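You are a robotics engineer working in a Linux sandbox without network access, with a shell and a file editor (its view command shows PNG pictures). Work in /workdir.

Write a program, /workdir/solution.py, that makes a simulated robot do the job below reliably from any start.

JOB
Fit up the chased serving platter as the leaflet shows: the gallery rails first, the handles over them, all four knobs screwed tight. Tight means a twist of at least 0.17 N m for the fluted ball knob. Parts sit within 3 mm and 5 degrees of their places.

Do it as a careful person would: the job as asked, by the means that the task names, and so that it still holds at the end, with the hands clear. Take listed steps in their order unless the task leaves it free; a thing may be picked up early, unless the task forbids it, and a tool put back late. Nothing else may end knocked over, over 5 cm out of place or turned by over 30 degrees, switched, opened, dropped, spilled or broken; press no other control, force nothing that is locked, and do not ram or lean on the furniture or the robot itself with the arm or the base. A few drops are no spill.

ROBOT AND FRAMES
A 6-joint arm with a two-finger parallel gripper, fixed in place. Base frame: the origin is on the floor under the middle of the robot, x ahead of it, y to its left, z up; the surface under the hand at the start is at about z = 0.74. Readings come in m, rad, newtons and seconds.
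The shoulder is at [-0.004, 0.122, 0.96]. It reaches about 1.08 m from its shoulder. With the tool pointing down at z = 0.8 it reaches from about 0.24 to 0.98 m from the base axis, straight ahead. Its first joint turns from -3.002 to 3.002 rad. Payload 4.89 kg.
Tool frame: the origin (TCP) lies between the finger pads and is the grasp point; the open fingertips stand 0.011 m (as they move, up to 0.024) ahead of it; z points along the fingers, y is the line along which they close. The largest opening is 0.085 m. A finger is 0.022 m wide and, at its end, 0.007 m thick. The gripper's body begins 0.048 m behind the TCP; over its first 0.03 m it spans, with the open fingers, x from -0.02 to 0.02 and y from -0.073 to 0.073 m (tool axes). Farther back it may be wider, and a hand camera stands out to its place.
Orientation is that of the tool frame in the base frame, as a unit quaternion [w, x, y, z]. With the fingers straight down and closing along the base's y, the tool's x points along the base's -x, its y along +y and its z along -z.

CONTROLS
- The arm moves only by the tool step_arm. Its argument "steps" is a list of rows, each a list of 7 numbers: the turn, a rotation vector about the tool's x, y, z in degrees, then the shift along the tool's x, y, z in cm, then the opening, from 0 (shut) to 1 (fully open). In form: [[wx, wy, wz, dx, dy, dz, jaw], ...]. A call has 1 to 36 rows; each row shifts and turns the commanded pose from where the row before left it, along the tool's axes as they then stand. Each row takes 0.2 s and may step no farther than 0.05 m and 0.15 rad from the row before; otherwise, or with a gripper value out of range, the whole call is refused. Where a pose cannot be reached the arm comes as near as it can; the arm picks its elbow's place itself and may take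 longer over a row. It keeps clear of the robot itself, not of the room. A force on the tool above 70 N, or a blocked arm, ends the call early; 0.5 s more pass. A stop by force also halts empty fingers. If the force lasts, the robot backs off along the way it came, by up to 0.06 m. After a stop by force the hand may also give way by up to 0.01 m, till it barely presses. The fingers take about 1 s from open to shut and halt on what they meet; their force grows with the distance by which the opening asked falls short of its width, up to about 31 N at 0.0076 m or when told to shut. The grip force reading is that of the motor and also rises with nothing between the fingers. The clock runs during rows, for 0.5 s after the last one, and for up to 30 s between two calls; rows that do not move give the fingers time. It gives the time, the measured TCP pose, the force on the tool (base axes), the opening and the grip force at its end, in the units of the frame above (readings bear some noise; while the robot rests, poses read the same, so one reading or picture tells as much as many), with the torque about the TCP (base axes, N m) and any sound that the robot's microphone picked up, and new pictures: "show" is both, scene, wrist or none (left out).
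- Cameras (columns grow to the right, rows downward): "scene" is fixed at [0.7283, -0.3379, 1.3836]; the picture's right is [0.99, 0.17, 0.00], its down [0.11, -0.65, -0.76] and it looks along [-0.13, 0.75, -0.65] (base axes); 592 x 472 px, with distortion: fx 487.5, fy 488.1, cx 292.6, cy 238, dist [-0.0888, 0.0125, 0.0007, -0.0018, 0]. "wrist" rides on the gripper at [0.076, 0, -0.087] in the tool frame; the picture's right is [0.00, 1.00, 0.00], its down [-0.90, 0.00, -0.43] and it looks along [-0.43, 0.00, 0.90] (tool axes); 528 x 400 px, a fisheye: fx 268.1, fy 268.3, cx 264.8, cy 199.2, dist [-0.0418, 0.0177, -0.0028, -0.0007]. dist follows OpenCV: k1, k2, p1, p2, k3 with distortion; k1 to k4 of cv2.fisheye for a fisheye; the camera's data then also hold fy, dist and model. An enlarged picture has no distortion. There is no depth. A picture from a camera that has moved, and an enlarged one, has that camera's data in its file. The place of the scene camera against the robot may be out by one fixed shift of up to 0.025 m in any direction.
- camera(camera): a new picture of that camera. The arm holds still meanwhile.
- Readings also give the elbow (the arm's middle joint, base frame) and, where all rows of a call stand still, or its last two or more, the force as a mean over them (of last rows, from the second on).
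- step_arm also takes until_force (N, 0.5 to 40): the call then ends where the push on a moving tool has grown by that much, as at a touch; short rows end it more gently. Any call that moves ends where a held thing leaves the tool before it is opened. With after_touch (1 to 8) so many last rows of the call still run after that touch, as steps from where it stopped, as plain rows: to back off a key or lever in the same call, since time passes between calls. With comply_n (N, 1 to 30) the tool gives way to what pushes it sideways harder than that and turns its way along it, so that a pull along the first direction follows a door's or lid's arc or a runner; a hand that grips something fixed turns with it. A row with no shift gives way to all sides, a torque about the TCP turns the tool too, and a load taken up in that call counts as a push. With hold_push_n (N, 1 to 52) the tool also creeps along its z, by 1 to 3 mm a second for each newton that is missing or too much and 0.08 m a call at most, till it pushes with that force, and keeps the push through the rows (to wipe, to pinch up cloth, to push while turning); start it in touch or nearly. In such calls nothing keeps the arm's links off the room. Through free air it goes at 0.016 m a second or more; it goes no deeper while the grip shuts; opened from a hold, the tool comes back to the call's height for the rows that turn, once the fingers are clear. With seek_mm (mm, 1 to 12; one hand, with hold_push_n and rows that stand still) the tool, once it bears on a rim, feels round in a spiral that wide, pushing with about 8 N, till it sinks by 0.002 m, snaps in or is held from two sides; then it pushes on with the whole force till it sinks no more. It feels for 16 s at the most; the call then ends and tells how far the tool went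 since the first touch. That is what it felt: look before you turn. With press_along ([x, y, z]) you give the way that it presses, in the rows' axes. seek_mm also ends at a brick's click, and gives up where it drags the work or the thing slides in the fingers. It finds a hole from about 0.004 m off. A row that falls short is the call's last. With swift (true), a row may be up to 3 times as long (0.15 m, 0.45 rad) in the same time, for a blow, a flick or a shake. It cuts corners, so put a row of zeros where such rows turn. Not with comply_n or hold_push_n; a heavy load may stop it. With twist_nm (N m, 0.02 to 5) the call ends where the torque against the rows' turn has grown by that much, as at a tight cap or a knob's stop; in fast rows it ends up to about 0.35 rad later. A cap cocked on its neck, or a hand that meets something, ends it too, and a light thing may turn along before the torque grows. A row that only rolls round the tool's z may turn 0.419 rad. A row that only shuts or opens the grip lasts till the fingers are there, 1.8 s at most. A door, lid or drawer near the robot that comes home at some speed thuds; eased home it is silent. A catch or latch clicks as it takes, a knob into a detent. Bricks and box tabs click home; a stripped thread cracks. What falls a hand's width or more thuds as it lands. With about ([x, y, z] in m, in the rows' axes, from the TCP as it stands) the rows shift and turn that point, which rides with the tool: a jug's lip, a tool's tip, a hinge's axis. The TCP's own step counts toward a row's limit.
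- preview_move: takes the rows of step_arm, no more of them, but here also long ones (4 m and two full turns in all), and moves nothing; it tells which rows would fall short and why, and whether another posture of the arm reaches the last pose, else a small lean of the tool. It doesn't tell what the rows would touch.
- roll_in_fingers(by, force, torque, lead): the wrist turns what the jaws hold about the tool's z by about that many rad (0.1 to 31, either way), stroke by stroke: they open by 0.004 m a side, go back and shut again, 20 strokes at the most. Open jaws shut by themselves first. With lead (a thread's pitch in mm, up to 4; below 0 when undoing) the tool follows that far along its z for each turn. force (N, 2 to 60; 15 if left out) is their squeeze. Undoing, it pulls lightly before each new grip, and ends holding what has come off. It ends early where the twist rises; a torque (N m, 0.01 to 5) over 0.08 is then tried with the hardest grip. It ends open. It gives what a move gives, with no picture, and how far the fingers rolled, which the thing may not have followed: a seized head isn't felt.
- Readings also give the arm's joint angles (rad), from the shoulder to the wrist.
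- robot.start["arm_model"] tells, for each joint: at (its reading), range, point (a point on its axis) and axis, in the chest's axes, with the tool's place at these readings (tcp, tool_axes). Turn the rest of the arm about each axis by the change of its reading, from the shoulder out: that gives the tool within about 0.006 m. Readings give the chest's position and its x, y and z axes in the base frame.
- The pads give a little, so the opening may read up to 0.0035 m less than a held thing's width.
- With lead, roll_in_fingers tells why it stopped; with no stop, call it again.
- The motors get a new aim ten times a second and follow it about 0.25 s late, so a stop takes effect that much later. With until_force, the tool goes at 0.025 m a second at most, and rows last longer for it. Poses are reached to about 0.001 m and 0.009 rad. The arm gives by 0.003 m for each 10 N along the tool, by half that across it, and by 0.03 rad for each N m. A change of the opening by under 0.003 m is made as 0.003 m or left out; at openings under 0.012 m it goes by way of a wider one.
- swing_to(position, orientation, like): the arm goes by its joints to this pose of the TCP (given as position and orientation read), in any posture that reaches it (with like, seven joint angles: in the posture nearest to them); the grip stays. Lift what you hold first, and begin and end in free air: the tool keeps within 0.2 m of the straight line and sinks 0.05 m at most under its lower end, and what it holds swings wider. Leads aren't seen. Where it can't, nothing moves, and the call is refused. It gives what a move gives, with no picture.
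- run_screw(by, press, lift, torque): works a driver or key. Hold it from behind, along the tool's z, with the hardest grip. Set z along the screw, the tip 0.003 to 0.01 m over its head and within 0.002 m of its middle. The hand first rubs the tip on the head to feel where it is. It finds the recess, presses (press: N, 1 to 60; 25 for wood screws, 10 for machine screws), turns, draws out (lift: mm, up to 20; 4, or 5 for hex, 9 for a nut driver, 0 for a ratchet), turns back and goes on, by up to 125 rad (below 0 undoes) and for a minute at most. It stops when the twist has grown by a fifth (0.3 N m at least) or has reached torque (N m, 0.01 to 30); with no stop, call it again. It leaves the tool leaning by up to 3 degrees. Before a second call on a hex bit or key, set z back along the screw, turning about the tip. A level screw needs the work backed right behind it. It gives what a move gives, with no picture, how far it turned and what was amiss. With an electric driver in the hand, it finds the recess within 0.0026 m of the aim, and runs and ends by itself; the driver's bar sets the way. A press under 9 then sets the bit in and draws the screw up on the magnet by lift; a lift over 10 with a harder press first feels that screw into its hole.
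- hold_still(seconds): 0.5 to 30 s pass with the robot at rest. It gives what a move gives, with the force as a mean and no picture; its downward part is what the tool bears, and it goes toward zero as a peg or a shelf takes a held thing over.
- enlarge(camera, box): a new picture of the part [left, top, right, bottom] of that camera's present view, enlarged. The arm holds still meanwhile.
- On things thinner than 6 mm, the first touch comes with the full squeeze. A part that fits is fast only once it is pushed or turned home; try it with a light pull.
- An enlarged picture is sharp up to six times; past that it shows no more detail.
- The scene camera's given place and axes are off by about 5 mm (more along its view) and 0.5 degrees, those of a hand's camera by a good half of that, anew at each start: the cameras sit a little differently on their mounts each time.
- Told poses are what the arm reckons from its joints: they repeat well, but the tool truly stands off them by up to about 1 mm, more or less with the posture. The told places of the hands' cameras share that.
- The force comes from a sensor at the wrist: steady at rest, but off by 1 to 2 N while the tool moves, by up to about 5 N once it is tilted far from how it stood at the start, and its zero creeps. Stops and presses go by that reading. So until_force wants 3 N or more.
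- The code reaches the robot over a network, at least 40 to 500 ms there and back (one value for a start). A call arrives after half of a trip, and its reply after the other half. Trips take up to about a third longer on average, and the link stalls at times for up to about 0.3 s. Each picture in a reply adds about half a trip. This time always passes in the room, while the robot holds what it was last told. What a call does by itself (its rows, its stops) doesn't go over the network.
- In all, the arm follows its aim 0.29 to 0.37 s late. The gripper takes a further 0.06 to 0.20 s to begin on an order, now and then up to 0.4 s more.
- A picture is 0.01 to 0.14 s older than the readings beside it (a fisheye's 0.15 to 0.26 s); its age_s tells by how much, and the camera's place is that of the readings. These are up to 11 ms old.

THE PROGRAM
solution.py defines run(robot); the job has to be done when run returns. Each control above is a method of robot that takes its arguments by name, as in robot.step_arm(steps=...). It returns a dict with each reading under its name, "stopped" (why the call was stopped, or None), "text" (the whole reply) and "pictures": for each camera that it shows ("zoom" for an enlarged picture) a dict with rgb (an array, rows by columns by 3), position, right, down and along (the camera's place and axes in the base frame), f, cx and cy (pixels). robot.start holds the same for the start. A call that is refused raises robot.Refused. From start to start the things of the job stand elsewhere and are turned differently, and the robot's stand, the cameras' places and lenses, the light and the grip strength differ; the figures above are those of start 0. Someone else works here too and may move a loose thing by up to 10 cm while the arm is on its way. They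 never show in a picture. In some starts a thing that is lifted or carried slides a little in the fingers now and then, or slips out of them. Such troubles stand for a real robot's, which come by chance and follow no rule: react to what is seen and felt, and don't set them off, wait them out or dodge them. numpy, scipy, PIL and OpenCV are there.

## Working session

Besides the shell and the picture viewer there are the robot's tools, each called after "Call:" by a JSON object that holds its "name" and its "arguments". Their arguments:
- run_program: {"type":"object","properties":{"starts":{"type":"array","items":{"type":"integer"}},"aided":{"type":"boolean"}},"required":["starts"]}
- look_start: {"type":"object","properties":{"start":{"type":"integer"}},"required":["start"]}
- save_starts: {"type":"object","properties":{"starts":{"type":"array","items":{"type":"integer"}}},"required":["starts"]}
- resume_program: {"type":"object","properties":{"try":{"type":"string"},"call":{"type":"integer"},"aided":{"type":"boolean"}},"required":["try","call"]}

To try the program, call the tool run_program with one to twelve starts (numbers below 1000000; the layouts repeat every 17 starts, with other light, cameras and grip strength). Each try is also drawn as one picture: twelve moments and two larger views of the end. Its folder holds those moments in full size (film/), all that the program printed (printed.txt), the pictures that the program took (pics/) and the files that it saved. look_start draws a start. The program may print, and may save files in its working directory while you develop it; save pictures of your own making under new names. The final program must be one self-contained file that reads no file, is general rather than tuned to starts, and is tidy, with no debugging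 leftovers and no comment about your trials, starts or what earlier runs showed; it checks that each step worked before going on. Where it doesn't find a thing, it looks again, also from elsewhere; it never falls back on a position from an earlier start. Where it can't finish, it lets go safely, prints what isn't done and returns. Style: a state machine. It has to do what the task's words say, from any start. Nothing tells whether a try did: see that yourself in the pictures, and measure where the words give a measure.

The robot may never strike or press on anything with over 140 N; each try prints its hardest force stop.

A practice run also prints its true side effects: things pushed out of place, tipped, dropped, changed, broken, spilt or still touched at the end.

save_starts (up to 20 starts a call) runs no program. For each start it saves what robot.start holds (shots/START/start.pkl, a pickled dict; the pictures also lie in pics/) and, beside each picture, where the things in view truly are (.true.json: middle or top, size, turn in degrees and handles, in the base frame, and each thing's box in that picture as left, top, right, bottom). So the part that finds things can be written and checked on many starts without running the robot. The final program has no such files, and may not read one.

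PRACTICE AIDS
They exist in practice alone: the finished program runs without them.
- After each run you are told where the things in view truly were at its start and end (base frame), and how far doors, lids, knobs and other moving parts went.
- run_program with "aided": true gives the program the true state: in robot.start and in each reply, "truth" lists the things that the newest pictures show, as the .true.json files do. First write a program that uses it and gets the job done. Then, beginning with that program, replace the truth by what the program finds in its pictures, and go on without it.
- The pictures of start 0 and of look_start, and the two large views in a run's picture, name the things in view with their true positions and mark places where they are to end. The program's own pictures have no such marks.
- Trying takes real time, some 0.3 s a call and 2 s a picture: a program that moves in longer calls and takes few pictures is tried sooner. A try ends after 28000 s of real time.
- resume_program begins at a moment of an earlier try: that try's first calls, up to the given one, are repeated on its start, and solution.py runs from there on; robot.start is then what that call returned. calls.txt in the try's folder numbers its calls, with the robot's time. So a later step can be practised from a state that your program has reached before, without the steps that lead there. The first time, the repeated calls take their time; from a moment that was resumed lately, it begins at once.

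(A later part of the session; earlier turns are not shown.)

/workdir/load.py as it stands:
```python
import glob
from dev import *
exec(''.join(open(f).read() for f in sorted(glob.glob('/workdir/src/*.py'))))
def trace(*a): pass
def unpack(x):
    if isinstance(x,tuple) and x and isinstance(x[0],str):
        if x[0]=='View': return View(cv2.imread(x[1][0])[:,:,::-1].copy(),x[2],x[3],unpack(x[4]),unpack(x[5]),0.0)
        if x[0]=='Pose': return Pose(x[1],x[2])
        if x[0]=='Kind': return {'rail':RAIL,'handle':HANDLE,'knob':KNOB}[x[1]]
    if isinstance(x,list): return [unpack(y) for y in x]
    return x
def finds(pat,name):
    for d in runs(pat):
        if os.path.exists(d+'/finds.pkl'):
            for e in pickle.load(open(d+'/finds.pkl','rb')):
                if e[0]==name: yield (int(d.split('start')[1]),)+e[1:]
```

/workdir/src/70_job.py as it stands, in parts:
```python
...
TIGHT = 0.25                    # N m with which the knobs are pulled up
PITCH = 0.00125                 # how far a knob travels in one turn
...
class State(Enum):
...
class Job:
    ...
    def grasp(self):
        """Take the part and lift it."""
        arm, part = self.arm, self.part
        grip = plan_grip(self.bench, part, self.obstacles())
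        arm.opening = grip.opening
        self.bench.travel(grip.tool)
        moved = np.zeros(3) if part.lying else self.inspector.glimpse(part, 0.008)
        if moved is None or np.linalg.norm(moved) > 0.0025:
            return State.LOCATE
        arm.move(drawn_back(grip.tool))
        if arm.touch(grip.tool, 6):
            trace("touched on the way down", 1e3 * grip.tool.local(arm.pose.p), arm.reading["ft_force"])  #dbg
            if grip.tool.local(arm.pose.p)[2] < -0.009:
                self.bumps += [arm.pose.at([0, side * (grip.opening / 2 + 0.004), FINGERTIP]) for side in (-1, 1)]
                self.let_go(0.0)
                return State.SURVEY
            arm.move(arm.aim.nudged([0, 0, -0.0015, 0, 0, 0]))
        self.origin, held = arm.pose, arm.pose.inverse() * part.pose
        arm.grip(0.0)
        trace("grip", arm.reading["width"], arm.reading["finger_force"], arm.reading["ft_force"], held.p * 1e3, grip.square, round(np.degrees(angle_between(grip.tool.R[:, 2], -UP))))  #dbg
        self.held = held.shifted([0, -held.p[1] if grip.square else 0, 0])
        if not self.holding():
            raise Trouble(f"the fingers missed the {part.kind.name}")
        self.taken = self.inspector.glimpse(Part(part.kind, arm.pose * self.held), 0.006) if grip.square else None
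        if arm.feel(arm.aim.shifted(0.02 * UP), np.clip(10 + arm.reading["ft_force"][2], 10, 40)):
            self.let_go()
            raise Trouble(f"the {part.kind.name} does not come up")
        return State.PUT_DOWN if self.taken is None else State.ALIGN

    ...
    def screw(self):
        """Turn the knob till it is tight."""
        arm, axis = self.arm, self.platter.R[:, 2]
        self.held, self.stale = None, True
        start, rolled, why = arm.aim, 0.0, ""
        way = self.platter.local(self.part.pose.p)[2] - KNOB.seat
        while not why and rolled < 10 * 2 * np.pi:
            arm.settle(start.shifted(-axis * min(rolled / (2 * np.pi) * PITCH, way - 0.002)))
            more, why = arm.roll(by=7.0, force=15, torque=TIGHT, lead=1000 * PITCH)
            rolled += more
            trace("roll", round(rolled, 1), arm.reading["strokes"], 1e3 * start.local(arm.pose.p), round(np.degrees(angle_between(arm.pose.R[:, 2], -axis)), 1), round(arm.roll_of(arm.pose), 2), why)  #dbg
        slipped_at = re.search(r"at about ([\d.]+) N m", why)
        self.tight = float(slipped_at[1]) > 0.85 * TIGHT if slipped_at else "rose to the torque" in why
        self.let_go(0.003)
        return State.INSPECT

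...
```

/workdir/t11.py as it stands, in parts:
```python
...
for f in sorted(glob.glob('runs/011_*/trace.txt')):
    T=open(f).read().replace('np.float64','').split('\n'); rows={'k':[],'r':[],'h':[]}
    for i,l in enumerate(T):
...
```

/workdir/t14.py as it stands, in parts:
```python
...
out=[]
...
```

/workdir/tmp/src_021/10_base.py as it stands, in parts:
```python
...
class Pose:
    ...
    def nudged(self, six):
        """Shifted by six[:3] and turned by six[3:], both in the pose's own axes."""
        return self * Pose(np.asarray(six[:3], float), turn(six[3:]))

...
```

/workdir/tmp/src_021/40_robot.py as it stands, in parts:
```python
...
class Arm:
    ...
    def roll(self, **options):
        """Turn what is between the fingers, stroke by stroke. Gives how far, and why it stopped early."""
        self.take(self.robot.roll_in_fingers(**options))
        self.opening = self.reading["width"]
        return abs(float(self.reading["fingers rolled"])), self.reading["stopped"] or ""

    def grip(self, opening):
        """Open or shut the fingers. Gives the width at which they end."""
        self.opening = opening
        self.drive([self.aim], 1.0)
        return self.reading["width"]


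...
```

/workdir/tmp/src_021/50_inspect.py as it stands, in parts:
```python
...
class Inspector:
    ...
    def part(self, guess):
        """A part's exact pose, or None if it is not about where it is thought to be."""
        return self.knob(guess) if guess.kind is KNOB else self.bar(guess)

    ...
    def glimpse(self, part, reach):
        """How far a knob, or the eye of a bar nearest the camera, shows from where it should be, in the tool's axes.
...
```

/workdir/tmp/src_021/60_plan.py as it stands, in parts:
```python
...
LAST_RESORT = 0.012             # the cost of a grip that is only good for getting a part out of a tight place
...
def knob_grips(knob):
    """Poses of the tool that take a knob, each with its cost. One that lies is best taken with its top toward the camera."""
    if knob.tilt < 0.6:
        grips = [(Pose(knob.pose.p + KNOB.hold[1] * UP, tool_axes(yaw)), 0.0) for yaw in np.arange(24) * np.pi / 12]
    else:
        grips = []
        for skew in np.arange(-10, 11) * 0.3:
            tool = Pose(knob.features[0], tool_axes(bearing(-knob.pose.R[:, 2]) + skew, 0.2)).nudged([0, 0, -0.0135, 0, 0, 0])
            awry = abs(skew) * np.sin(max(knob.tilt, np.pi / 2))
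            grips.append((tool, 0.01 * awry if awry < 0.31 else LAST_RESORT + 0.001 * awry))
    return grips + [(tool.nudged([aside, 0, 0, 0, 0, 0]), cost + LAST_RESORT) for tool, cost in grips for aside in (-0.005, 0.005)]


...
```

Call:
{"name": "run_program", "arguments": {"starts": [300,302,303,304,305,306,307,308,309,310,312,316], "aided": true}}

```text
start 300: the program ran to its end; ended at 426 s after 274 calls; force stops 0; side effects: none; picture: runs/021_start300/film.png
truly, at the start (base frame, m): chased serving platter middle [0.661, 0.513, 0.775], turned -48.0 degrees; pierced gallery rail middle [0.516, 0.645, 0.759], turned 42.0 degrees; arched scroll handle middle [0.445, 0.689, 0.775], turned -48.0 degrees; pierced gallery rail middle [0.777, 0.355, 0.759], turned 42.0 degrees; arched scroll handle middle [0.777, 0.293, 0.775], turned 138.0 degrees; fluted ball knob middle [0.463, 0.526, 0.762], turned 142.0 degrees; fluted ball knob middle [0.457, 0.829, 0.762], turned -35.0 degrees; fluted ball knob middle [0.883, 0.353, 0.762], turned 91.0 degrees; fluted ball knob middle [0.825, 0.512, 0.762], turned 114.0 degrees; green felt board middle [0.646, 0.5, 0.745], turned -48.0 degrees
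truly, at the end (base frame, m): chased serving platter middle [0.661, 0.513, 0.775], turned -48.0 degrees; pierced gallery rail middle [0.467, 0.68, 0.759], turned 44.0 degrees; arched scroll handle middle [0.445, 0.689, 0.775], turned -48.0 degrees; pierced gallery rail middle [0.608, 0.465, 0.773], turned 132.0 degrees; arched scroll handle middle [0.777, 0.293, 0.775], turned 138.0 degrees; fluted ball knob middle [0.463, 0.526, 0.762], turned 142.0 degrees; fluted ball knob middle [0.457, 0.829, 0.762], turned -35.0 degrees; fluted ball knob middle [0.883, 0.353, 0.762], turned 91.0 degrees; fluted ball knob middle [0.825, 0.512, 0.762], turned 114.0 degrees; green felt board middle [0.646, 0.5, 0.745], turned -48.0 degrees
Not fitted: 1 x rail, 2 x handle, 4 x knob
Last trouble: the fingers missed the rail

start 302: the program ran to its end; ended at 1728 s after 539 calls; force stops 0; side effects: none; picture: runs/021_start302/film.png
truly, at the start (base frame, m): chased serving platter middle [0.583, 0.377, 0.775], turned 113.0 degrees; pierced gallery rail middle [0.341, 0.482, 0.759], turned 47.0 degrees; arched scroll handle middle [0.294, 0.526, 0.775], turned -43.0 degrees; pierced gallery rail middle [0.371, 0.268, 0.759], turned 121.0 degrees; arched scroll handle middle [0.577, 0.086, 0.775], turned -159.0 degrees; fluted ball knob middle [0.145, 0.488, 0.762], turned 70.0 degrees; fluted ball knob middle [0.278, 0.641, 0.762], turned -52.0 degrees; fluted ball knob middle [0.861, 0.103, 0.752], turned 40.0 degrees; fluted ball knob middle [0.72, 0.026, 0.752], turned 76.0 degrees; green felt board middle [0.483, 0.348, 0.745], turned -43.0 degrees
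truly, at the end (base frame, m): chased serving platter middle [0.581, 0.376, 0.775], turned 113.0 degrees; pierced gallery rail middle [0.515, 0.348, 0.773], turned 112.0 degrees; arched scroll handle middle [0.534, 0.489, 0.807], turned -67.0 degrees; pierced gallery rail middle [0.647, 0.404, 0.773], turned -67.0 degrees; arched scroll handle middle [0.627, 0.263, 0.807], turned -67.0 degrees; fluted ball knob middle [0.467, 0.461, 0.801], turned 36.0 degrees; fluted ball knob middle [0.562, 0.235, 0.801], turned -109.0 degrees; fluted ball knob middle [0.6, 0.516, 0.801], turned 134.0 degrees; fluted ball knob middle [0.695, 0.291, 0.801], turned 168.0 degrees; green felt board middle [0.483, 0.348, 0.745], turned -43.0 degrees
The platter is fitted up.

start 303: the program ran to its end; ended at 1650 s after 495 calls; force stops 0; side effects: none; picture: runs/021_start303/film.png
truly, at the start (base frame, m): chased serving platter middle [0.599, 0.513, 0.775], turned -134.0 degrees; pierced gallery rail middle [0.502, 0.657, 0.759], turned 45.0 degrees; arched scroll handle middle [0.325, 0.702, 0.775], turned 177.0 degrees; pierced gallery rail middle [0.518, 0.33, 0.759], turned 125.0 degrees; arched scroll handle middle [0.873, 0.31, 0.775], turned -55.0 degrees; fluted ball knob middle [0.426, 0.805, 0.762], turned -157.0 degrees; fluted ball knob middle [0.378, 0.517, 0.762], turned -19.0 degrees; fluted ball knob middle [0.621, 0.357, 0.762], turned -178.0 degrees; fluted ball knob middle [0.827, 0.183, 0.752], turned 113.0 degrees; green felt board middle [0.574, 0.487, 0.745], turned -48.0 degrees
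truly, at the end (base frame, m): chased serving platter middle [0.596, 0.513, 0.775], turned -135.0 degrees; pierced gallery rail middle [0.647, 0.462, 0.773], turned 45.0 degrees; arched scroll handle middle [0.681, 0.6, 0.807], turned 45.0 degrees; pierced gallery rail middle [0.544, 0.564, 0.773], turned -135.0 degrees; arched scroll handle middle [0.51, 0.426, 0.807], turned -134.0 degrees; fluted ball knob middle [0.459, 0.476, 0.801], turned 169.0 degrees; fluted ball knob middle [0.561, 0.375, 0.801], turned -50.0 degrees; fluted ball knob middle [0.733, 0.549, 0.801], turned -171.0 degrees; fluted ball knob middle [0.63, 0.65, 0.801], turned -129.0 degrees; green felt board middle [0.574, 0.487, 0.745], turned -48.0 degrees
The platter is fitted up.

start 304: the program ran to its end; ended at 1912 s after 577 calls; force stops 0; side effects: none; picture: runs/021_start304/film.png
truly, at the start (base frame, m): chased serving platter middle [0.664, 0.306, 0.775], turned -24.0 degrees; pierced gallery rail middle [0.481, 0.394, 0.759], turned 42.0 degrees; arched scroll handle middle [0.363, 0.469, 0.775], turned 43.0 degrees; pierced gallery rail middle [0.726, 0.095, 0.759], turned 42.0 degrees; arched scroll handle middle [0.747, -0.072, 0.775], turned 51.0 degrees; fluted ball knob middle [0.471, 0.552, 0.762], turned -67.0 degrees; fluted ball knob middle [0.423, 0.252, 0.762], turned -65.0 degrees; fluted ball knob middle [0.621, 0.05, 0.762], turned -45.0 degrees; fluted ball knob middle [0.981, -0.01, 0.752], turned 83.0 degrees; green felt board middle [0.611, 0.248, 0.745], turned -48.0 degrees; leaflet middle [0.876, 0.451, 0.873], turned -46.0 degrees
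truly, at the end (base frame, m): chased serving platter middle [0.662, 0.305, 0.775], turned -24.0 degrees; pierced gallery rail middle [0.633, 0.24, 0.773], turned -24.0 degrees; arched scroll handle middle [0.774, 0.255, 0.807], turned -24.0 degrees; pierced gallery rail middle [0.692, 0.37, 0.773], turned -24.0 degrees; arched scroll handle middle [0.551, 0.355, 0.807], turned 156.0 degrees; fluted ball knob middle [0.522, 0.289, 0.801], turned -108.0 degrees; fluted ball knob middle [0.581, 0.42, 0.801], turned -64.0 degrees; fluted ball knob middle [0.744, 0.189, 0.801], turned -41.0 degrees; fluted ball knob middle [0.803, 0.32, 0.801], turned -131.0 degrees; green felt board middle [0.611, 0.248, 0.745], turned -48.0 degrees
The platter is fitted up.

start 305: the program ran to its end; ended at 1643 s after 472 calls; force stops 0; side effects: none; picture: runs/021_start305/film.png
truly, at the start (base frame, m): chased serving platter middle [0.632, 0.519, 0.775], turned 77.0 degrees; pierced gallery rail middle [0.473, 0.6, 0.759], turned 47.0 degrees; arched scroll handle middle [0.393, 0.677, 0.775], turned 114.0 degrees; pierced gallery rail middle [0.834, 0.392, 0.759], turned -134.0 degrees; arched scroll handle middle [0.795, 0.296, 0.775], turned -43.0 degrees; fluted ball knob middle [0.32, 0.576, 0.762], turned -20.0 degrees; fluted ball knob middle [0.429, 0.812, 0.762], turned -159.0 degrees; fluted ball knob middle [0.925, 0.281, 0.762], turned -6.0 degrees; fluted ball knob middle [0.784, 0.151, 0.762], turned -138.0 degrees
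truly, at the end (base frame, m): chased serving platter middle [0.631, 0.518, 0.775], turned 78.0 degrees; pierced gallery rail middle [0.561, 0.533, 0.773], turned 77.0 degrees; arched scroll handle middle [0.605, 0.399, 0.807], turned 78.0 degrees; pierced gallery rail middle [0.701, 0.502, 0.773], turned -102.0 degrees; arched scroll handle middle [0.658, 0.638, 0.807], turned -103.0 degrees; fluted ball knob middle [0.728, 0.622, 0.801], turned -62.0 degrees; fluted ball knob middle [0.587, 0.653, 0.801], turned 157.0 degrees; fluted ball knob middle [0.535, 0.415, 0.801], turned -17.0 degrees; fluted ball knob middle [0.675, 0.383, 0.801], turned -123.0 degrees; green felt board middle [0.605, 0.474, 0.745], turned -43.0 degrees
The platter is fitted up.

start 306: the program ran to its end; ended at 2005 s after 645 calls; force stops 0; side effects: none; picture: runs/021_start306/film.png
truly, at the start (base frame, m): chased serving platter middle [0.643, 0.383, 0.77], turned 36.0 degrees; pierced gallery rail middle [0.506, 0.436, 0.759], turned 43.0 degrees; arched scroll handle middle [0.462, 0.483, 0.775], turned -47.0 degrees; pierced gallery rail middle [0.63, 0.09, 0.759], turned 135.0 degrees; arched scroll handle middle [0.864, 0.148, 0.775], turned -27.0 degrees; fluted ball knob middle [0.289, 0.574, 0.752], turned 3.0 degrees; fluted ball knob middle [0.441, 0.609, 0.762], turned 59.0 degrees; fluted ball knob middle [0.769, 0.182, 0.762], turned -48.0 degrees; fluted ball knob middle [0.736, 0.113, 0.762], turned -36.0 degrees
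truly, at the end (base frame, m): chased serving platter middle [0.641, 0.384, 0.77], turned 36.0 degrees; pierced gallery rail middle [0.599, 0.443, 0.768], turned -144.0 degrees; arched scroll handle middle [0.741, 0.456, 0.797], turned -145.0 degrees; pierced gallery rail middle [0.683, 0.326, 0.768], turned -145.0 degrees; arched scroll handle middle [0.543, 0.314, 0.807], turned -144.0 degrees; fluted ball knob middle [0.699, 0.515, 0.791], turned -62.0 degrees; fluted ball knob middle [0.585, 0.255, 0.801], turned 4.0 degrees; fluted ball knob middle [0.501, 0.372, 0.801], turned -39.0 degrees; fluted ball knob middle [0.783, 0.398, 0.791], turned -31.0 degrees; green felt board middle [0.639, 0.293, 0.745], turned -47.0 degrees
The platter is fitted up.

start 307: the program ran to its end; ended at 1573 s after 470 calls; force stops 0; side effects: none; picture: runs/021_start307/film.png
truly, at the start (base frame, m): chased serving platter middle [0.628, 0.409, 0.77], turned -145.0 degrees; pierced gallery rail middle [0.45, 0.481, 0.759], turned 43.0 degrees; arched scroll handle middle [0.405, 0.528, 0.775], turned -47.0 degrees; pierced gallery rail middle [0.7, 0.178, 0.759], turned -146.0 degrees; arched scroll handle middle [0.79, -0.006, 0.765], turned -46.0 degrees; fluted ball knob middle [0.373, 0.653, 0.762], turned -175.0 degrees; fluted ball knob middle [0.378, 0.353, 0.762], turned -150.0 degrees; fluted ball knob middle [0.845, 0.277, 0.762], turned 66.0 degrees; fluted ball knob middle [0.593, 0.156, 0.762], turned 126.0 degrees; green felt board middle [0.583, 0.338, 0.745], turned -47.0 degrees
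truly, at the end (base frame, m): chased serving platter middle [0.629, 0.404, 0.77], turned -144.0 degrees; pierced gallery rail middle [0.671, 0.345, 0.768], turned 35.0 degrees; arched scroll handle middle [0.531, 0.334, 0.807], turned -144.0 degrees; pierced gallery rail middle [0.587, 0.462, 0.768], turned -145.0 degrees; arched scroll handle middle [0.729, 0.476, 0.797], turned -144.0 degrees; fluted ball knob middle [0.572, 0.275, 0.801], turned 120.0 degrees; fluted ball knob middle [0.77, 0.417, 0.791], turned -167.0 degrees; fluted ball knob middle [0.687, 0.534, 0.791], turned 50.0 degrees; fluted ball knob middle [0.488, 0.392, 0.801], turned 137.0 degrees; green felt board middle [0.583, 0.338, 0.745], turned -47.0 degrees
The platter is fitted up.

start 308: the program ran to its end; ended at 1878 s after 603 calls; force stops 0; side effects: none; picture: runs/021_start308/film.png
truly, at the start (base frame, m): chased serving platter middle [0.682, 0.321, 0.77], turned -147.0 degrees; pierced gallery rail middle [0.511, 0.399, 0.759], turned 47.0 degrees; arched scroll handle middle [0.399, 0.471, 0.775], turned -49.0 degrees; pierced gallery rail middle [0.575, 0.147, 0.759], turned -41.0 degrees; arched scroll handle middle [0.953, 0.014, 0.774], turned 47.0 degrees; fluted ball knob middle [0.304, 0.401, 0.762], turned -113.0 degrees; fluted ball knob middle [0.404, 0.645, 0.752], turned -130.0 degrees; fluted ball knob middle [1.006, 0.091, 0.762], turned 71.0 degrees; fluted ball knob middle [0.959, 0.104, 0.762], turned 54.0 degrees
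truly, at the end (base frame, m): chased serving platter middle [0.682, 0.323, 0.77], turned -147.0 degrees; pierced gallery rail middle [0.721, 0.263, 0.768], turned 33.0 degrees; arched scroll handle middle [0.785, 0.39, 0.797], turned -147.0 degrees; pierced gallery rail middle [0.643, 0.382, 0.768], turned 33.0 degrees; arched scroll handle middle [0.581, 0.257, 0.807], turned 33.0 degrees; fluted ball knob middle [0.62, 0.196, 0.801], turned -157.0 degrees; fluted ball knob middle [0.824, 0.33, 0.791], turned 117.0 degrees; fluted ball knob middle [0.746, 0.45, 0.791], turned 127.0 degrees; fluted ball knob middle [0.542, 0.317, 0.801], turned 79.0 degrees; green felt board middle [0.654, 0.266, 0.745], turned -43.0 degrees
The platter is fitted up.

start 309: the program ran to its end; ended at 1750 s after 494 calls; force stops 0; side effects: none; picture: runs/021_start309/film.png
truly, at the start (base frame, m): chased serving platter middle [0.674, 0.364, 0.775], turned -47.0 degrees; pierced gallery rail middle [0.526, 0.492, 0.759], turned 43.0 degrees; arched scroll handle middle [0.481, 0.539, 0.775], turned -47.0 degrees; pierced gallery rail middle [0.768, 0.106, 0.759], turned -163.0 degrees; arched scroll handle middle [0.6, 0.212, 0.775], turned 74.0 degrees; fluted ball knob middle [0.303, 0.617, 0.752], turned 39.0 degrees; fluted ball knob middle [0.419, 0.625, 0.762], turned 53.0 degrees; fluted ball knob middle [0.817, -0.008, 0.762], turned 23.0 degrees; fluted ball knob middle [0.858, 0.052, 0.762], turned -103.0 degrees
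truly, at the end (base frame, m): chased serving platter middle [0.672, 0.361, 0.775], turned -47.0 degrees; pierced gallery rail middle [0.62, 0.312, 0.773], turned -47.0 degrees; arched scroll handle middle [0.756, 0.273, 0.807], turned -47.0 degrees; pierced gallery rail middle [0.725, 0.411, 0.773], turned 133.0 degrees; arched scroll handle middle [0.589, 0.45, 0.807], turned 133.0 degrees; fluted ball knob middle [0.641, 0.5, 0.801], turned -65.0 degrees; fluted ball knob middle [0.536, 0.401, 0.801], turned 26.0 degrees; fluted ball knob middle [0.808, 0.322, 0.801], turned 26.0 degrees; fluted ball knob middle [0.703, 0.223, 0.801], turned -114.0 degrees; green felt board middle [0.659, 0.35, 0.745], turned -47.0 degrees
The platter is fitted up.

start 310: the program ran to its end; ended at 2069 s after 585 calls; force stops 0; side effects: none; picture: runs/021_start310/film.png
truly, at the start (base frame, m): chased serving platter middle [0.665, 0.428, 0.775], turned -47.0 degrees; pierced gallery rail middle [0.542, 0.566, 0.759], turned -147.0 degrees; arched scroll handle middle [0.473, 0.605, 0.775], turned -47.0 degrees; pierced gallery rail middle [0.896, 0.354, 0.759], turned -45.0 degrees; arched scroll handle middle [0.917, 0.163, 0.775], turned 41.0 degrees; fluted ball knob middle [0.477, 0.681, 0.762], turned 140.0 degrees; fluted ball knob middle [0.39, 0.691, 0.762], turned -64.0 degrees; fluted ball knob middle [0.774, 0.239, 0.762], turned 101.0 degrees; fluted ball knob middle [0.65, 0.245, 0.762], turned 13.0 degrees; green felt board middle [0.65, 0.415, 0.745], turned -47.0 degrees
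truly, at the end (base frame, m): chased serving platter middle [0.662, 0.426, 0.775], turned -47.0 degrees; pierced gallery rail middle [0.61, 0.377, 0.773], turned 133.0 degrees; arched scroll handle middle [0.579, 0.515, 0.807], turned -47.0 degrees; pierced gallery rail middle [0.716, 0.475, 0.773], turned -47.0 degrees; arched scroll handle middle [0.746, 0.337, 0.807], turned 133.0 degrees; fluted ball knob middle [0.693, 0.288, 0.801], turned 149.0 degrees; fluted ball knob middle [0.798, 0.386, 0.801], turned -115.0 degrees; fluted ball knob middle [0.527, 0.467, 0.801], turned 111.0 degrees; fluted ball knob middle [0.632, 0.565, 0.801], turned 23.0 degrees; green felt board middle [0.65, 0.414, 0.745], turned -47.0 degrees
The platter is fitted up.

start 312: the program ran to its end; ended at 1719 s after 522 calls; force stops 0; side effects: none; picture: runs/021_start312/film.png
truly, at the start (base frame, m): chased serving platter middle [0.631, 0.375, 0.77], turned -131.0 degrees; pierced gallery rail middle [0.415, 0.302, 0.759], turned -37.0 degrees; arched scroll handle middle [0.396, 0.499, 0.775], turned 53.0 degrees; pierced gallery rail middle [0.751, 0.146, 0.759], turned 47.0 degrees; arched scroll handle middle [0.833, 0.08, 0.775], turned 140.0 degrees; fluted ball knob middle [0.301, 0.422, 0.762], turned -65.0 degrees; fluted ball knob middle [0.424, 0.6, 0.762], turned 104.0 degrees; fluted ball knob middle [0.938, 0.154, 0.762], turned -92.0 degrees; fluted ball knob middle [0.748, 0.248, 0.762], turned 40.0 degrees; green felt board middle [0.608, 0.279, 0.745], turned -43.0 degrees
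truly, at the end (base frame, m): chased serving platter middle [0.63, 0.375, 0.77], turned -132.0 degrees; pierced gallery rail middle [0.684, 0.327, 0.768], turned 48.0 degrees; arched scroll handle middle [0.713, 0.466, 0.797], turned 48.0 degrees; pierced gallery rail middle [0.577, 0.423, 0.768], turned 48.0 degrees; arched scroll handle middle [0.55, 0.285, 0.807], turned 48.0 degrees; fluted ball knob middle [0.496, 0.333, 0.801], turned -93.0 degrees; fluted ball knob middle [0.603, 0.237, 0.801], turned 60.0 degrees; fluted ball knob middle [0.766, 0.418, 0.791], turned -77.0 degrees; fluted ball knob middle [0.659, 0.514, 0.791], turned 40.0 degrees; green felt board middle [0.608, 0.279, 0.745], turned -43.0 degrees
The platter is fitted up.

start 316: the program ran to its end; ended at 1851 s after 569 calls; force stops 0; side effects: none; picture: runs/021_start316/film.png
truly, at the start (base frame, m): chased serving platter middle [0.646, 0.389, 0.77], turned 50.0 degrees; pierced gallery rail middle [0.384, 0.286, 0.749], turned -39.0 degrees; arched scroll handle middle [0.356, 0.564, 0.775], turned -43.0 degrees; pierced gallery rail middle [0.703, 0.265, 0.759], turned 47.0 degrees; arched scroll handle middle [0.735, 0.208, 0.775], turned -43.0 degrees; fluted ball knob middle [0.232, 0.602, 0.762], turned -34.0 degrees; fluted ball knob middle [0.514, 0.51, 0.762], turned -85.0 degrees; fluted ball knob middle [0.729, 0.047, 0.762], turned 88.0 degrees; fluted ball knob middle [0.669, 0.102, 0.762], turned 100.0 degrees; green felt board middle [0.545, 0.386, 0.745], turned -43.0 degrees
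truly, at the end (base frame, m): chased serving platter middle [0.648, 0.391, 0.77], turned 50.0 degrees; pierced gallery rail middle [0.593, 0.438, 0.768], turned 50.0 degrees; arched scroll handle middle [0.57, 0.299, 0.807], turned -130.0 degrees; pierced gallery rail middle [0.703, 0.345, 0.768], turned 49.0 degrees; arched scroll handle middle [0.727, 0.486, 0.797], turned -130.0 degrees; fluted ball knob middle [0.782, 0.438, 0.791], turned -83.0 degrees; fluted ball knob middle [0.515, 0.345, 0.801], turned -91.0 degrees; fluted ball knob middle [0.672, 0.531, 0.791], turned 94.0 degrees; fluted ball knob middle [0.625, 0.252, 0.801], turned 93.0 degrees; green felt board middle [0.545, 0.385, 0.745], turned -43.0 degrees
The platter is fitted up.
```

```bash
cd /workdir; grep -v "^  " runs/021_start300/trace.txt | sed -E 's/np.float64//g; s/ +/ /g' | cut -c1-330 | tail -42 | head -34
```

```text
== GRASP 293.8 172
glimpse None 0.0269
== LOCATE 298.1 174
rail 4 [(0.89, 0.01), (0.89, 0.01), (0.85, 0.02), (0.88, 0.01)] [0.4668 0.6802 0.7503] [-0.26 -0.23 0.46]
== GRASP 306.4 182
glimpse None 0.0262
== LOCATE 310.5 184
rail 4 [(0.89, 0.01), (0.9, 0.01), (0.85, 0.02), (0.89, 0.02)] [0.4669 0.6803 0.7504] [0.08 0.07 0.12]
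== GRASP 318.8 192
glimpse None 0.0262
== LOCATE 322.9 194
rail 4 [(0.89, 0.01), (0.89, 0.01), (0.85, 0.02), (0.88, 0.01)] [0.4671 0.6805 0.7505] [0.15 0.13 0.12]
== GRASP 331.2 202
glimpse None 0.0262
== LOCATE 335.4 204
rail 4 [(0.89, 0.02), (0.9, 0.01), (0.85, 0.02), (0.88, 0.02)] [0.467 0.6805 0.7504] [-0.07 0.01 -0.1 ]
== GRASP 343.7 212
glimpse None 0.0259
== LOCATE 347.8 214
rail 4 [(0.89, 0.02), (0.89, 0.01), (0.85, 0.02), (0.88, 0.01)] [0.467 0.6803 0.7504] [ 0.01 -0.19 -0.02]
== GRASP 356.1 222
glimpse None 0.0259
== LOCATE 360.2 224
rail 4 [(0.89, 0.01), (0.89, 0.01), (0.85, 0.02), (0.88, 0.01)] [0.4671 0.6804 0.7502] [ 0.04 0.11 -0.14]
== GRASP 368.6 232
glimpse None 0.0262
== LOCATE 372.6 234
rail 4 [(0.9, 0.02), (0.9, 0.01), (0.84, 0.02), (0.88, 0.01)] [0.4671 0.6804 0.7504] [-0.02 -0.05 0.2 ]
== GRASP 381.0 242
glimpse None 0.0259
== LOCATE 385.1 244
rail 4 [(0.89, 0.01), (0.89, 0.01), (0.84, 0.02), (0.87, 0.01)] [0.467 0.6805 0.7502] [-0.08 0.14 -0.25]
== GRASP 393.6 252
glimpse None 0.0256
```

```bash
cd /workdir && for r in 302 303 304 305 306 307 308 309 310 312 316; do echo "## $r: $(grep -E '^(TROUBLE|touched|== (PUT_DOWN|SURVEY|ROLL_OVER|UNSCREW))' runs/021_start$r/trace.txt | sed -E 's/== //; s/ [0-9.]+ [0-9]+$//; s/ +/ /g' | cut -c1-60| tr '\n' '|')"; grep -E "^roll .*(torque|about)" runs/021_start$r/trace.txt | sed -E 's/^roll ([0-9.]+) .*\] [0-9.]+ [-0-9.]+ (.{0,60}).*/\1 \2/' | sort | uniq -c | awk '{printf "%s %s %s %s %s %s;", $2,$3,$4,$5,$6,$7}'; echo; done
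```

```text
## 302: SURVEY|PUT_DOWN|PUT_DOWN|PUT_DOWN|
35.7 the twist at the wrist;35.9 the twist at the wrist;36.1 the twist at the wrist;36.2 the twist at the wrist;
## 303: SURVEY|PUT_DOWN|
35.7 the twist at the wrist;36.0 the twist at the wrist;36.1 the twist at the wrist;36.3 the twist at the wrist;
## 304: SURVEY|TROUBLE the fingers missed the knob [0.6213 0.05 0.7739]|SURVEY|PUT_DOWN|
35.7 the twist at the wrist;35.9 the twist at the wrist;36.0 the twist at the wrist;36.1 the twist at the wrist;
## 305: SURVEY|
35.7 the twist at the wrist;35.9 the twist at the wrist;36.0 the twist at the wrist;
## 306: SURVEY|PUT_DOWN|TROUBLE a part slipped out of the fingers [0.8535 0.0262 0.7|SURVEY|TROUBLE the fingers missed the rail [0.8616 0.0172 0.7772]|SURVEY|PUT_DOWN|PUT_DOWN|
35.7 the twist at the wrist;35.9 the twist at the wrist;
## 307: SURVEY|
35.7 the twist at the wrist;35.9 the twist at the wrist;
## 308: SURVEY|TROUBLE the fingers missed the knob [0.9579 0.1041 0.7741]|SURVEY|SURVEY|PUT_DOWN|PUT_DOWN|
35.3 the twist at the wrist;35.7 the twist at the wrist;36.1 the twist at the wrist;36.3 the twist at the wrist;
## 309: SURVEY|PUT_DOWN|
35.7 the twist at the wrist;35.9 the twist at the wrist;36.0 the twist at the wrist;
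## 310: SURVEY|TROUBLE the fingers missed the rail [0.7068 0.5601 0.7832]|SURVEY|PUT_DOWN|
37.5 the twist at the wrist;39.3 the twist at the wrist;39.9 the twist at the wrist;4.4 the twist at the wrist;
## 312: SURVEY|touched on the way down [ 0.41 -0.62 -13.85] [-0.4, -0.6, 1.|SURVEY|
35.8 the twist at the wrist;36.4 the twist at the wrist;37.4 the twist at the wrist;40.6 the twist at the wrist;
## 316: SURVEY|ROLL_OVER|PUT_DOWN|ROLL_OVER|ROLL_OVER|SURVEY|
35.7 the twist at the wrist;35.9 the twist at the wrist;
```

```bash
cd /workdir && cat show.py | head -20; grep -v "^  " runs/021_start300/trace.txt | sed -E 's/np.float64//g; s/ +/ /g' | cut -c1-200 | sed -n 18,40p; python3 show.py 3 0.7 021_start300:173-174 021_start300:183-184 021_start300:179-181
```

```text
from load import *
import sys
def show(d,calls,out='tmp/a.png',cols=4,scale=0.6):
    L=log('runs/'+d)
    idx=[i for i in calls if i<len(L) and 'zoom' in L[i][2]['pictures']]
    return [L[i][2]['pictures']['zoom']['file'] for i in idx],[d[-2:]+':'+str(i) for i in idx]
if __name__=='__main__':
    F=[];Lb=[]
    for a in sys.argv[3:]:
        d,r=a.split(':'); lo,hi=(r.split('-')+[r])[:2]
        f,l=show(d,range(int(lo),int(hi)+1)); F+=f; Lb+=l
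    mont(F,'tmp/a.png',int(sys.argv[1]),float(sys.argv[2]),Lb)
slip False 0.0783 [-1.0, -0.7, 0.9] [0.04, -0.11, 0.04]
== INSPECT 132.5 72
platter 8 8 [0.6612 0.5134 0.7997] [-0.11 0.17] 131.7408 None
on seat 4 [0.58, 0.65, 0.72, 0.62] [[-0.1, -0.7, 0.2], [-0.1, 0.7, 0.5]]
== CHOOSE 144.8 84
== LOCATE 144.8 84
rail 4 [(0.9, 0.01), (0.91, 0.02), (0.9, 0.01), (0.87, 0.03)] [0.516 0.6448 0.7506] [-10.36 0.16 8.6 ]
== GRASP 154.4 92
glimpse (0.9, [0.12, 0.48], (1.6)) 0.0256
grip 0.0 22.5 [0.4, -0.2, -0.5] [-27.19 0.23 28.07] True 0
TROUBLE the fingers missed the rail [0.4959 0.6265 0.7786]
== RECOVER 165.0 97
== SURVEY 169.2 100
[('r', 0.63, [0.468, 0.682]), ('h', 0.69, [0.445, 0.688]), ('h', 0.64, [0.776, 0.293]), ('k', 0.81, [0.463, 0.526]), ('k', 0.8, [0.884, 0.353]), ('k', 0.76, [0.825, 0.512]), ('k', 0.75, [0.457, 0.829]
== INSPECT 218.3 132
platter 8 8 [0.6614 0.5136 0.7996] [-0.18 0.17] 131.7457 None
on seat 0 [None, None, None, None] [[-0.0, 0.0, -0.0], [0.0, 0.0, 0.0]]
== CHOOSE 258.9 144
== LOCATE 258.9 144
rail 4 [(0.91, 0.02), (0.9, 0.01), (0.86, 0.03), (0.9, 0.01)] [0.4668 0.6805 0.7505] [-1.36 -1.06 8.52]
== GRASP 268.9 152
glimpse None 0.0259
== LOCATE 273.0 154
```

View /workdir/tmp/a.png

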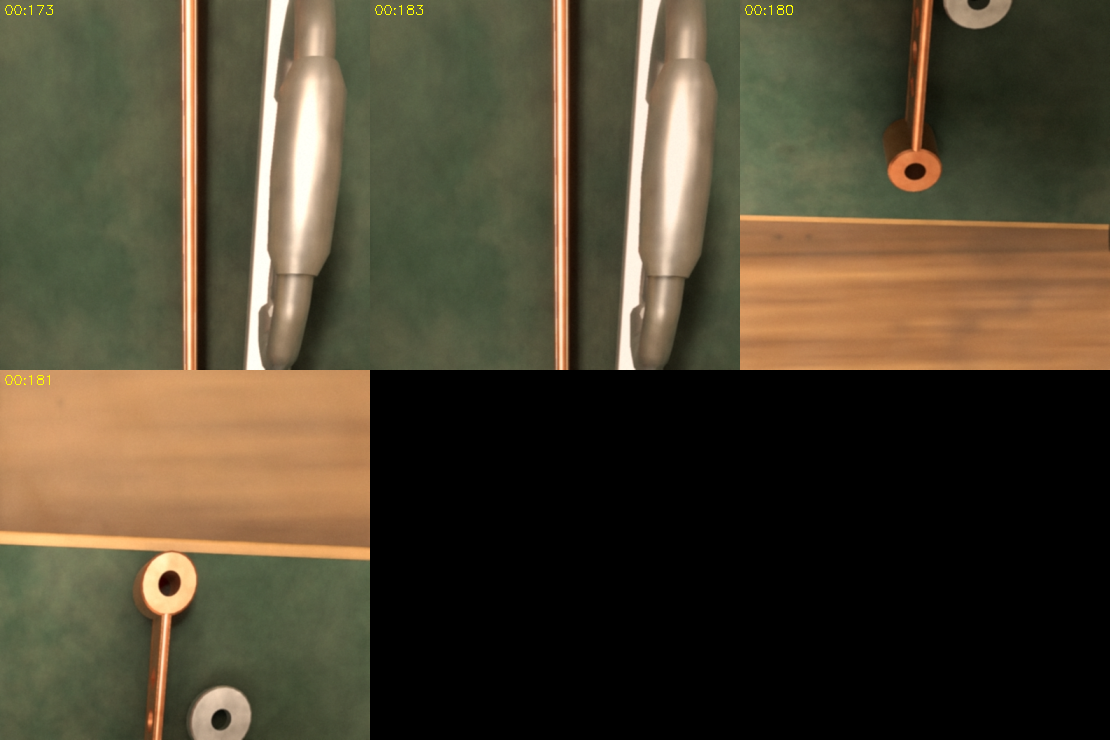

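```bash
cd /workdir && grep -v -E "^(\[|platter|glimpse|== (LOCATE|CHOOSE|GRASP))" runs/021_start310/trace.txt | sed -E 's/np.float64//g; s/ +/ /g' | cut -c1-170 | awk '/START_THREAD/{n++} n>=1' | grep -v -E "^roll [0-9.]+ [0-9]+ \[[^]]*\] [0-9.]+ [-0-9.]+ $|^(knob 0|grip|low|check|entry|== ALIGN)" | head -90
```

```text
== START_THREAD 499.3 309
 feel -0.4943 [-0.16 0.13 0.2 ]
 feel 0.8053 [0.07 0.02 0.07]
 feel 0.8053 [ 0.12 -0.02 0.07]
 feel 1.9059 [ 0.07 -0.3 0.34]
 feel 3.0057 [ 0.12 -0.46 0.25]
 feel 4.8051 [0.5 0.27 1.54]
 feel 4.8046 [0.34 0.1 0.01]
 feel 4.8051 [-0.01 -0.12 -3. ]
 feel 4.9059 [ 0.47 -0.08 -5.26]
knob on (0, 0) 4.9059 [0. 0.32] [0.64 0. ] [ 0. -0.09]
first turn 5.3012 None [3.2, 1.7, 4.1] [0.16, 0.16, 0.01]
 pull -2.602 5.2998
 pull -0.6225 5.2994
 pull 1.1153 5.3021
 pull 3.136 5.3016
== SCREW 530.1 326
roll 39.3 5 [ 0.14 -0.34 4.8 ] 0.4 -0.62 the twist at the wrist rose to the torque asked for
== INSPECT 802.3 341
on seat 2 [0.56, 0.71] [[0.3, -0.0, 0.1]]
== START_THREAD 851.4 377
 feel -0.5368 [-0.2008 0.0595 0.7291]
 feel -0.2368 [-0.16 -0.01 0.69]
 feel 0.8626 [0.2218 0.2027 0.7908]
 feel 2.063 [ 0.435 -0.0391 0.842 ]
 feel 3.3632 [ 0.3993 -0.0396 0.7418]
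 feel 4.9634 [ 0.28 -0.86 1.36]
 feel 4.9634 [ 0.46 -0.64 0.03]
 feel 4.9634 [ 0.52 -0.43 -2.77]
 feel 4.9626 [-3.79 1.33 -2.17]
 feel 4.9626 [-3.34 1.45 -4.28]
knob on (0, 0) 4.9626 [ 0.04 -0.33] [-0.23 0. ] [ 0. -0.22]
first turn 5.7597 None [3.5, 3.6, 4.0] [0.13, 0.22, -0.01]
 pull -2.4153 5.6602
 pull -0.629 5.6609
 pull 1.2612 5.4601
 pull 4.7481 5.3603
== SCREW 883.8 395
roll 39.9 4 [-0.31 0. 4.8 ] 0.3 -0.81 the twist at the wrist rose to the torque asked for
== INSPECT 1148.3 409
on seat 2 [0.69, 0.59] [[-0.2, 0.1, 0.4]]
== START_THREAD 1196.6 445
 feel -1.198 [-0.1 -0.24 -0.24]
 feel 0.2024 [-0.09 0.09 -0.24]
 feel 1.2019 [-0.25 0.05 -0.36]
 feel 1.6019 [-0.26 0.03 -0.37]
 feel 3.2019 [ 0.22 -0. -1.35]
 feel 3.6023 [-0.14 -0.17 -0.31]
 feel 4.5012 [ 0.99 -0.23 -1.7 ]
 feel 4.5008 [-2.88 -0.73 -0.54]
 feel 4.501 [-2.55 -0.93 -2.39]
 feel 4.5028 [-2.23 -1.07 -4.43]
knob on (0, 0) 4.5028 [-0.43 -0.09] [1.2 0. ] [ 0. -0.2]
first turn 5.004 None [1.1, 2.4, 2.8] [0.23, 0.09, 0.0]
 pull -2.1119 5.0036
 pull -0.2993 5.0032
 pull 1.2379 5.0013
 pull 2.8643 4.798
== SCREW 1228.9 463
roll 37.5 3 [0.25 0.61 4.7 ] 1.2 -1.52 the twist at the wrist rose to the torque asked for
== INSPECT 1480.9 478
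on seat 2 [0.66, 0.62] [[0.0, -0.1, -0.3]]
== START_THREAD 1539.4 514
 feel -1.1077 [ 0.63 0.34 -0.11]
 feel 0.393 [0.62 0.43 0.12]
 feel 0.7933 [0.63 0.38 0.22]
 feel 2.1922 [0.65 0.34 0.1 ]
 feel 3.2932 [ 0.73 0.17 -0.17]
 feel 3.6934 [ 0.78 0.13 -0.29]
 feel 4.3922 [ 0.99 -0.06 -0.6 ]
 feel 4.3922 [ 0.88 0.08 -3.4 ]
 feel 4.3928 [-2.3 0.08 -3.11]
 feel 4.3928 [-1.73 0.09 -4.83]
knob on (0, 0) 4.3928 [-0.25 0.41] [0.3 0. ] [ 0. -0.18]
first turn 4.8948 None [6.3, 1.5, 2.9] [0.07, -0.03, -0.03]
 pull -2.3403 4.8936
 pull -0.822 4.8937
 pull 0.9307 4.8937
 pull 2.6202 4.8922
== SCREW 1571.7 532
== INSPECT 1992.4 555
on seat 2 [0.67, 0.66] [[-0.1, -0.2, -0.3]]
== SCREW 2010.1 569
roll 4.4 5 [-1.9 0.82 -1.46] 0.1 0.29 the twist at the wrist rose to the torque asked for
== INSPECT 2054.0 573
on seat 2 [0.59, 0.67] [[-0.2, -0.3, 0.0]]
```

```bash
cd /workdir && grep -E "^(roll|== SCREW)" runs/021_start310/trace.txt | sed -E 's/ +/ /g' | cut -c1-170 | tail -24; echo; grep -E "^(roll|== SCREW)" runs/021_start312/trace.txt | sed -E 's/ +/ /g' | cut -c1-120 | tr '\n' '|' | sed 's/the twist at the wrist rose to the torque asked for/T/g' | fold -w 200; grep -h "^grip" runs/021_start31[02]/trace.txt | cut -c1-30 | tr '\n' '|'
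```

```text
roll 14.0 4 [-0.59 -0.13 2.8 ] 0.4 0.45 
roll 21.0 4 [-0.69 -0.15 2.9 ] 0.9 0.46 
roll 28.0 4 [-0.59 -0.14 3.7 ] 0.5 0.46 
roll 35.0 4 [-0.39 -0.1 3.7 ] 0.6 0.45 
roll 39.9 4 [-0.31 0. 4.8 ] 0.3 -0.81 the twist at the wrist rose to the torque asked for
== SCREW 1228.9 463
roll 7.0 4 [ 0.05 -0.72 1.49] 1.5 0.42 
roll 14.0 4 [ 0.3 -0.79 3.59] 1.2 0.42 
roll 21.0 4 [ 0.07 -0.12 3.6 ] 1.1 0.41 
roll 28.0 4 [0.35 0.12 5.1 ] 1.0 0.43 
roll 35.0 4 [0.11 0.28 4.2 ] 1.2 0.43 
roll 37.5 3 [0.25 0.61 4.7 ] 1.2 -1.52 the twist at the wrist rose to the torque asked for
== SCREW 1571.7 532
roll 7.0 4 [-1.1432 -0.5104 0.8016] 1.2 0.46 
roll 14.0 4 [-1.25 -0.6 0.6 ] 0.8 0.46 
roll 21.0 4 [-1.24 -0.5 2.6 ] 0.6 0.46 
roll 28.0 4 [-1.04 -0.51 3.8 ] 0.5 0.46 
roll 35.0 4 [-0.97 -0.81 4.8 ] 0.6 0.45 
roll 42.0 5 [-1.06 -0.71 4.5 ] 0.8 0.49 
roll 49.0 4 [-0.84 -0.52 4.6 ] 0.1 0.47 
roll 56.0 4 [-0.74 -0.43 5.2 ] 0.9 0.47 
roll 63.0 4 [-1.19 -1.1 5.6 ] 0.5 0.47 
== SCREW 2010.1 569
roll 4.4 5 [-1.9 0.82 -1.46] 0.1 0.29 the twist at the wrist rose to the torque asked for

== SCREW 438.2 295|roll 7.0 4 [-0.4524 -0.2703 0.9232] 0.2 0.41 |roll 14.0 4 [-1.12 -0.59 1.86] 0.2 0.41 |roll 21.0 4 [-0.29 0.07 3.21] 0.2 0.42 |roll 28.0 4 [-1.2 -0.47 5.16] 0.6 0.41 |roll 35.0 4 [ 
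0. -0. 3.4] 0.0 0.41 |roll 40.6 4 [ 0.1 -0.19 4.8 ] 0.4 -2.06 T|== SCREW 784.8 363|roll 7.0 4 [ 0.63 -0.16 -0.21] 0.5 0.47 |roll 14.0 4 [ 0.2774 -0.5453 1.2043] 0.8 0.47 |roll 21.0 4 [ 0.35 -0.49 4. ]
 0.9 0.47 |roll 28.0 4 [0.84 0.22 4.18] 0.5 0.47 |roll 35.0 4 [1.04 0.33 4.27] 0.8 0.47 |roll 36.4 4 [ 0.85 -0.28 4.29] 0.4 0.5 T|== SCREW 1112.1 428|roll 7.0 4 [0.45 0.14 1.38] 0.5 0.31 |roll 14.0 4 
[0.5 0.17 2.68] 0.4 0.32 |roll 21.0 4 [0.83 0.7 3.56] 0.5 0.31 |roll 28.0 4 [0.78 1.23 5.04] 0.5 0.33 |roll 35.0 4 [-0.05 0.3 4.1 ] 0.5 0.31 |roll 37.4 3 [0.39 0.64 5.27] 0.3 -1.16 T|== SCREW 1445.6 4
95|roll 7.0 4 [ 0.6 0.23 -0.63] 1.0 0.5 |roll 14.0 4 [0.41 0.49 1.97] 1.1 0.51 |roll 21.0 4 [0.49 0.23 3.68] 1.1 0.51 |roll 28.0 4 [0.23 0.55 4.88] 0.9 0.5 |roll 35.0 4 [0.78 0.85 3.95] 1.1 0.5 |roll 
35.8 4 [-0.01 0.12 3.7 ] 0.3 -0.72 T|grip 0.0 17.8 [-0.1, -0.1, -0.|grip 0.0032 17.8 [0.2, -0.4, 0|grip 0.0032 18.3 [0.7, -0.9, -|grip 0.0122 21.5 [0.8, -0.3, 0|grip 0.0122 22.2 [0.2, -0.7, -|grip 0.0248 22.1 [0.4, -0.4, 2|grip 0.0248 21.9 [0.6, -1.1, 0|grip 0.0248 21.7 [0.6, -0.6, 0|grip 0.0248 21.4 [0.6, -1.7, 1|grip 0.0245 21.4 [0.8, -0.5, 0|grip 0.0035 16.9 [0.8, -0.5, -|grip 0.0032 17.4 [0.0, 0.4, 0.|grip 0.0124 21.0 [-0.1, 0.1, 0|grip 0.0124 20.7 [0.1, 0.2, 0.|grip 0.0243 21.1 [-0.1, 0.4, 0|grip 0.0243 20.9 [0.4, -0.5, 1|grip 0.0243 20.9 [0.2, -0.1, 0|grip 0.0248 20.8 [0.6, 0.0, 0.|
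```

```bash
cd /workdir; python3 - <<'E'
p='src/70_job.py'; s=open(p).read()
old='''        moved = np.zeros(3) if part.lying else self.inspector.glimpse(part, 0.008)
        if moved is None or np.linalg.norm(moved) > 0.0025:
            return State.LOCATE
'''
new='''        if grip.square and self.visits[State.GRASP] % 3:
            moved = self.inspector.glimpse(part, 0.008)
            if moved is None or np.linalg.norm(moved) > 0.0025:
                return State.LOCATE
'''
assert old in s; s=s.replace(old,new)
s=s.replace('''        """Take the part and lift it."""''','''        """Take the part and lift it. A last look tells if it has moved; each third time the fingers find that out."""''')
old='arm.roll(by=7.0, force=15, torque=TIGHT, lead=1000 * PITCH)'
assert old in s; s=s.replace(old,'arm.roll(by=7.0, force=15 if rolled < 40 else 30, torque=TIGHT, lead=1000 * PITCH)')
s=s.replace('''        """Turn the knob till it is tight."""''','''        """Turn the knob till it is tight. If that takes more turns than the thread has, the fingers slip and squeeze harder."""''')
open(p,'w').write(s)
p='src/60_plan.py'; s=open(p).read()
old='''    return grips + [(tool.nudged([aside, 0, 0, 0, 0, 0]), cost + LAST_RESORT) for tool, cost in grips for aside in (-0.005, 0.005)]'''
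assert old in s
s=s.replace(old,'''    return grips + [(tool.nudged([aside, 0, 0, 0, 0, 0]), cost + LAST_RESORT)
                    for tool, cost in grips for aside in (-0.005, 0.005)]''')
open(p,'w').write(s)
E
grep -v -E "^(  |platter|roll [0-9]|\[)" runs/021_start306/trace.txt | sed -E 's/np.float64//g; s/ +/ /g' | cut -c1-150 | sed -n 18,52p;  grep -B8 -A3 "touched on" runs/021_start312/trace.txt | sed -E 's/np.float64//g; s/ +/ /g' | cut -c1-250
```

```text
== LOCATE 226.3 111
rail 4 [(0.81, 0.02), (0.9, 0.0), (0.84, 0.02), (0.91, 0.01)] [0.6291 0.0901 0.7506] [-0.85 -0.23 8.64]
== GRASP 238.3 119
glimpse (0.89, [-0.74, 0.29], (0.0)) 0.0265
grip 0.0031 40.1 [-0.2, 0.7, 0.4] [-27.21 0.43 27.63] True 0
glimpse (0.89, [-1.12, 0.89], (-0.8)) 0.0031
== ALIGN 251.5 126
check 2 [0.95, 0.97] [ 0.43 -0.18 -0.01] [0. 0. 0.]
glimpse (0.9, [-1.04, 1.02], (-0.7)) 0.0031
entry [ 0.49 -0.02 -0.65] [-0.11 0.07 0.1 ] [-0.1, 0.6, -1.3]
== SLIP_ON 262.9 133
slip False 0.116 [-0.9, 0.3, -0.7] [-0.07, -0.05, 0.11]
== INSPECT 270.8 136
on seat 4 [0.73, 0.63, 0.63, 0.54] [[-0.2, -0.4, -0.8], [-0.2, 0.6, -0.0]]
== CHOOSE 281.6 148
== LOCATE 281.6 148
rail 4 [(0.86, 0.02), (0.89, 0.0), (0.91, 0.0), (0.9, 0.0)] [0.8819 0.0354 0.7508] [-0.03 -3.13 8.8 ]
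== GRASP 292.7 156
glimpse (0.91, [-0.02, -0.99], (-0.9)) 0.0257
grip 0.0 35.3 [0.0, 0.2, 0.7] [-27.33 -0.56 26.35] True 0
TROUBLE the fingers missed the rail [0.8616 0.0172 0.7772]
== RECOVER 303.7 161
== SURVEY 307.8 164
== INSPECT 336.4 182
on seat 0 [None, None, None, None] [[0.0, 0.0, 0.0], [0.0, 0.0, 0.0]]
== CHOOSE 369.6 194
== LOCATE 369.6 194
rail 4 [(0.87, 0.02), (0.91, 0.0), (0.91, 0.0), (0.91, 0.0)] [0.8797 0.0772 0.7506] [-1.24 -2.9 8.65]
== GRASP 381.1 202
glimpse (0.91, [0.13, -0.88], (-0.9)) 0.0261
grip 0.0031 39.7 [-0.5, 0.4, 0.4] [-26.96 0.2 28.53] True 0
glimpse (0.91, [0.06, 0.19], (-1.2)) 0.0031
== ALIGN 394.2 209
check 2 [0.97, 0.86] [ 0.27 -0.47 -0.02] [-0. 0. -0.02]
glimpse (0.92, [0.1, 0.2], (-2.9)) 0.0031
[('r', 0.69, [0.416, 0.302]), ('r', 0.68, [0.755, 0.144]), ('h', (0.6), [0.835, 0.074]), ('h', (0.55), [0.397, 0.497]), ('k', 0.82, [0.75, 0.246]), ('k', 0.81, [0.303, 0.42]), ('k', 0.8, [0.427, 0.599]), ('k', 0.77, [0.94, 0.153]), ('k', 0.48, [0.609
== INSPECT 28.2 20
platter 20 20 [0.6314 0.3748 0.7949] [1.57 1.82] 48.9627 [ 1.88 1.58 -2.34]
== CHOOSE 77.1 47
== LOCATE 77.1 47
rail 4 [(0.83, 0.02), (0.86, 0.03), (0.85, 0.02), (0.9, 0.02)] [0.4161 0.3013 0.7501] [-0.31 -0.97 8.13]
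== GRASP 86.4 55
glimpse (0.9, [0.42, 0.22], (-1.7)) 0.0265
touched on the way down [ 0.41 -0.62 -13.85] [-0.4, -0.6, 1.7]
== SURVEY 97.8 62
[('r', 0.69, [0.751, 0.145]), ('r', 0.67, [0.445, 0.296]), ('h', (0.7), [0.832, 0.079]), ('h', (0.64), [0.396, 0.497]), ('k', 0.81, [0.423, 0.599]), ('k', 0.81, [0.3, 0.422]), ('k', 0.8, [0.748, 0.247]), ('k', 0.8, [0.939, 0.153]), ('r', 0.42, [0.321
== INSPECT 143.2 94
```

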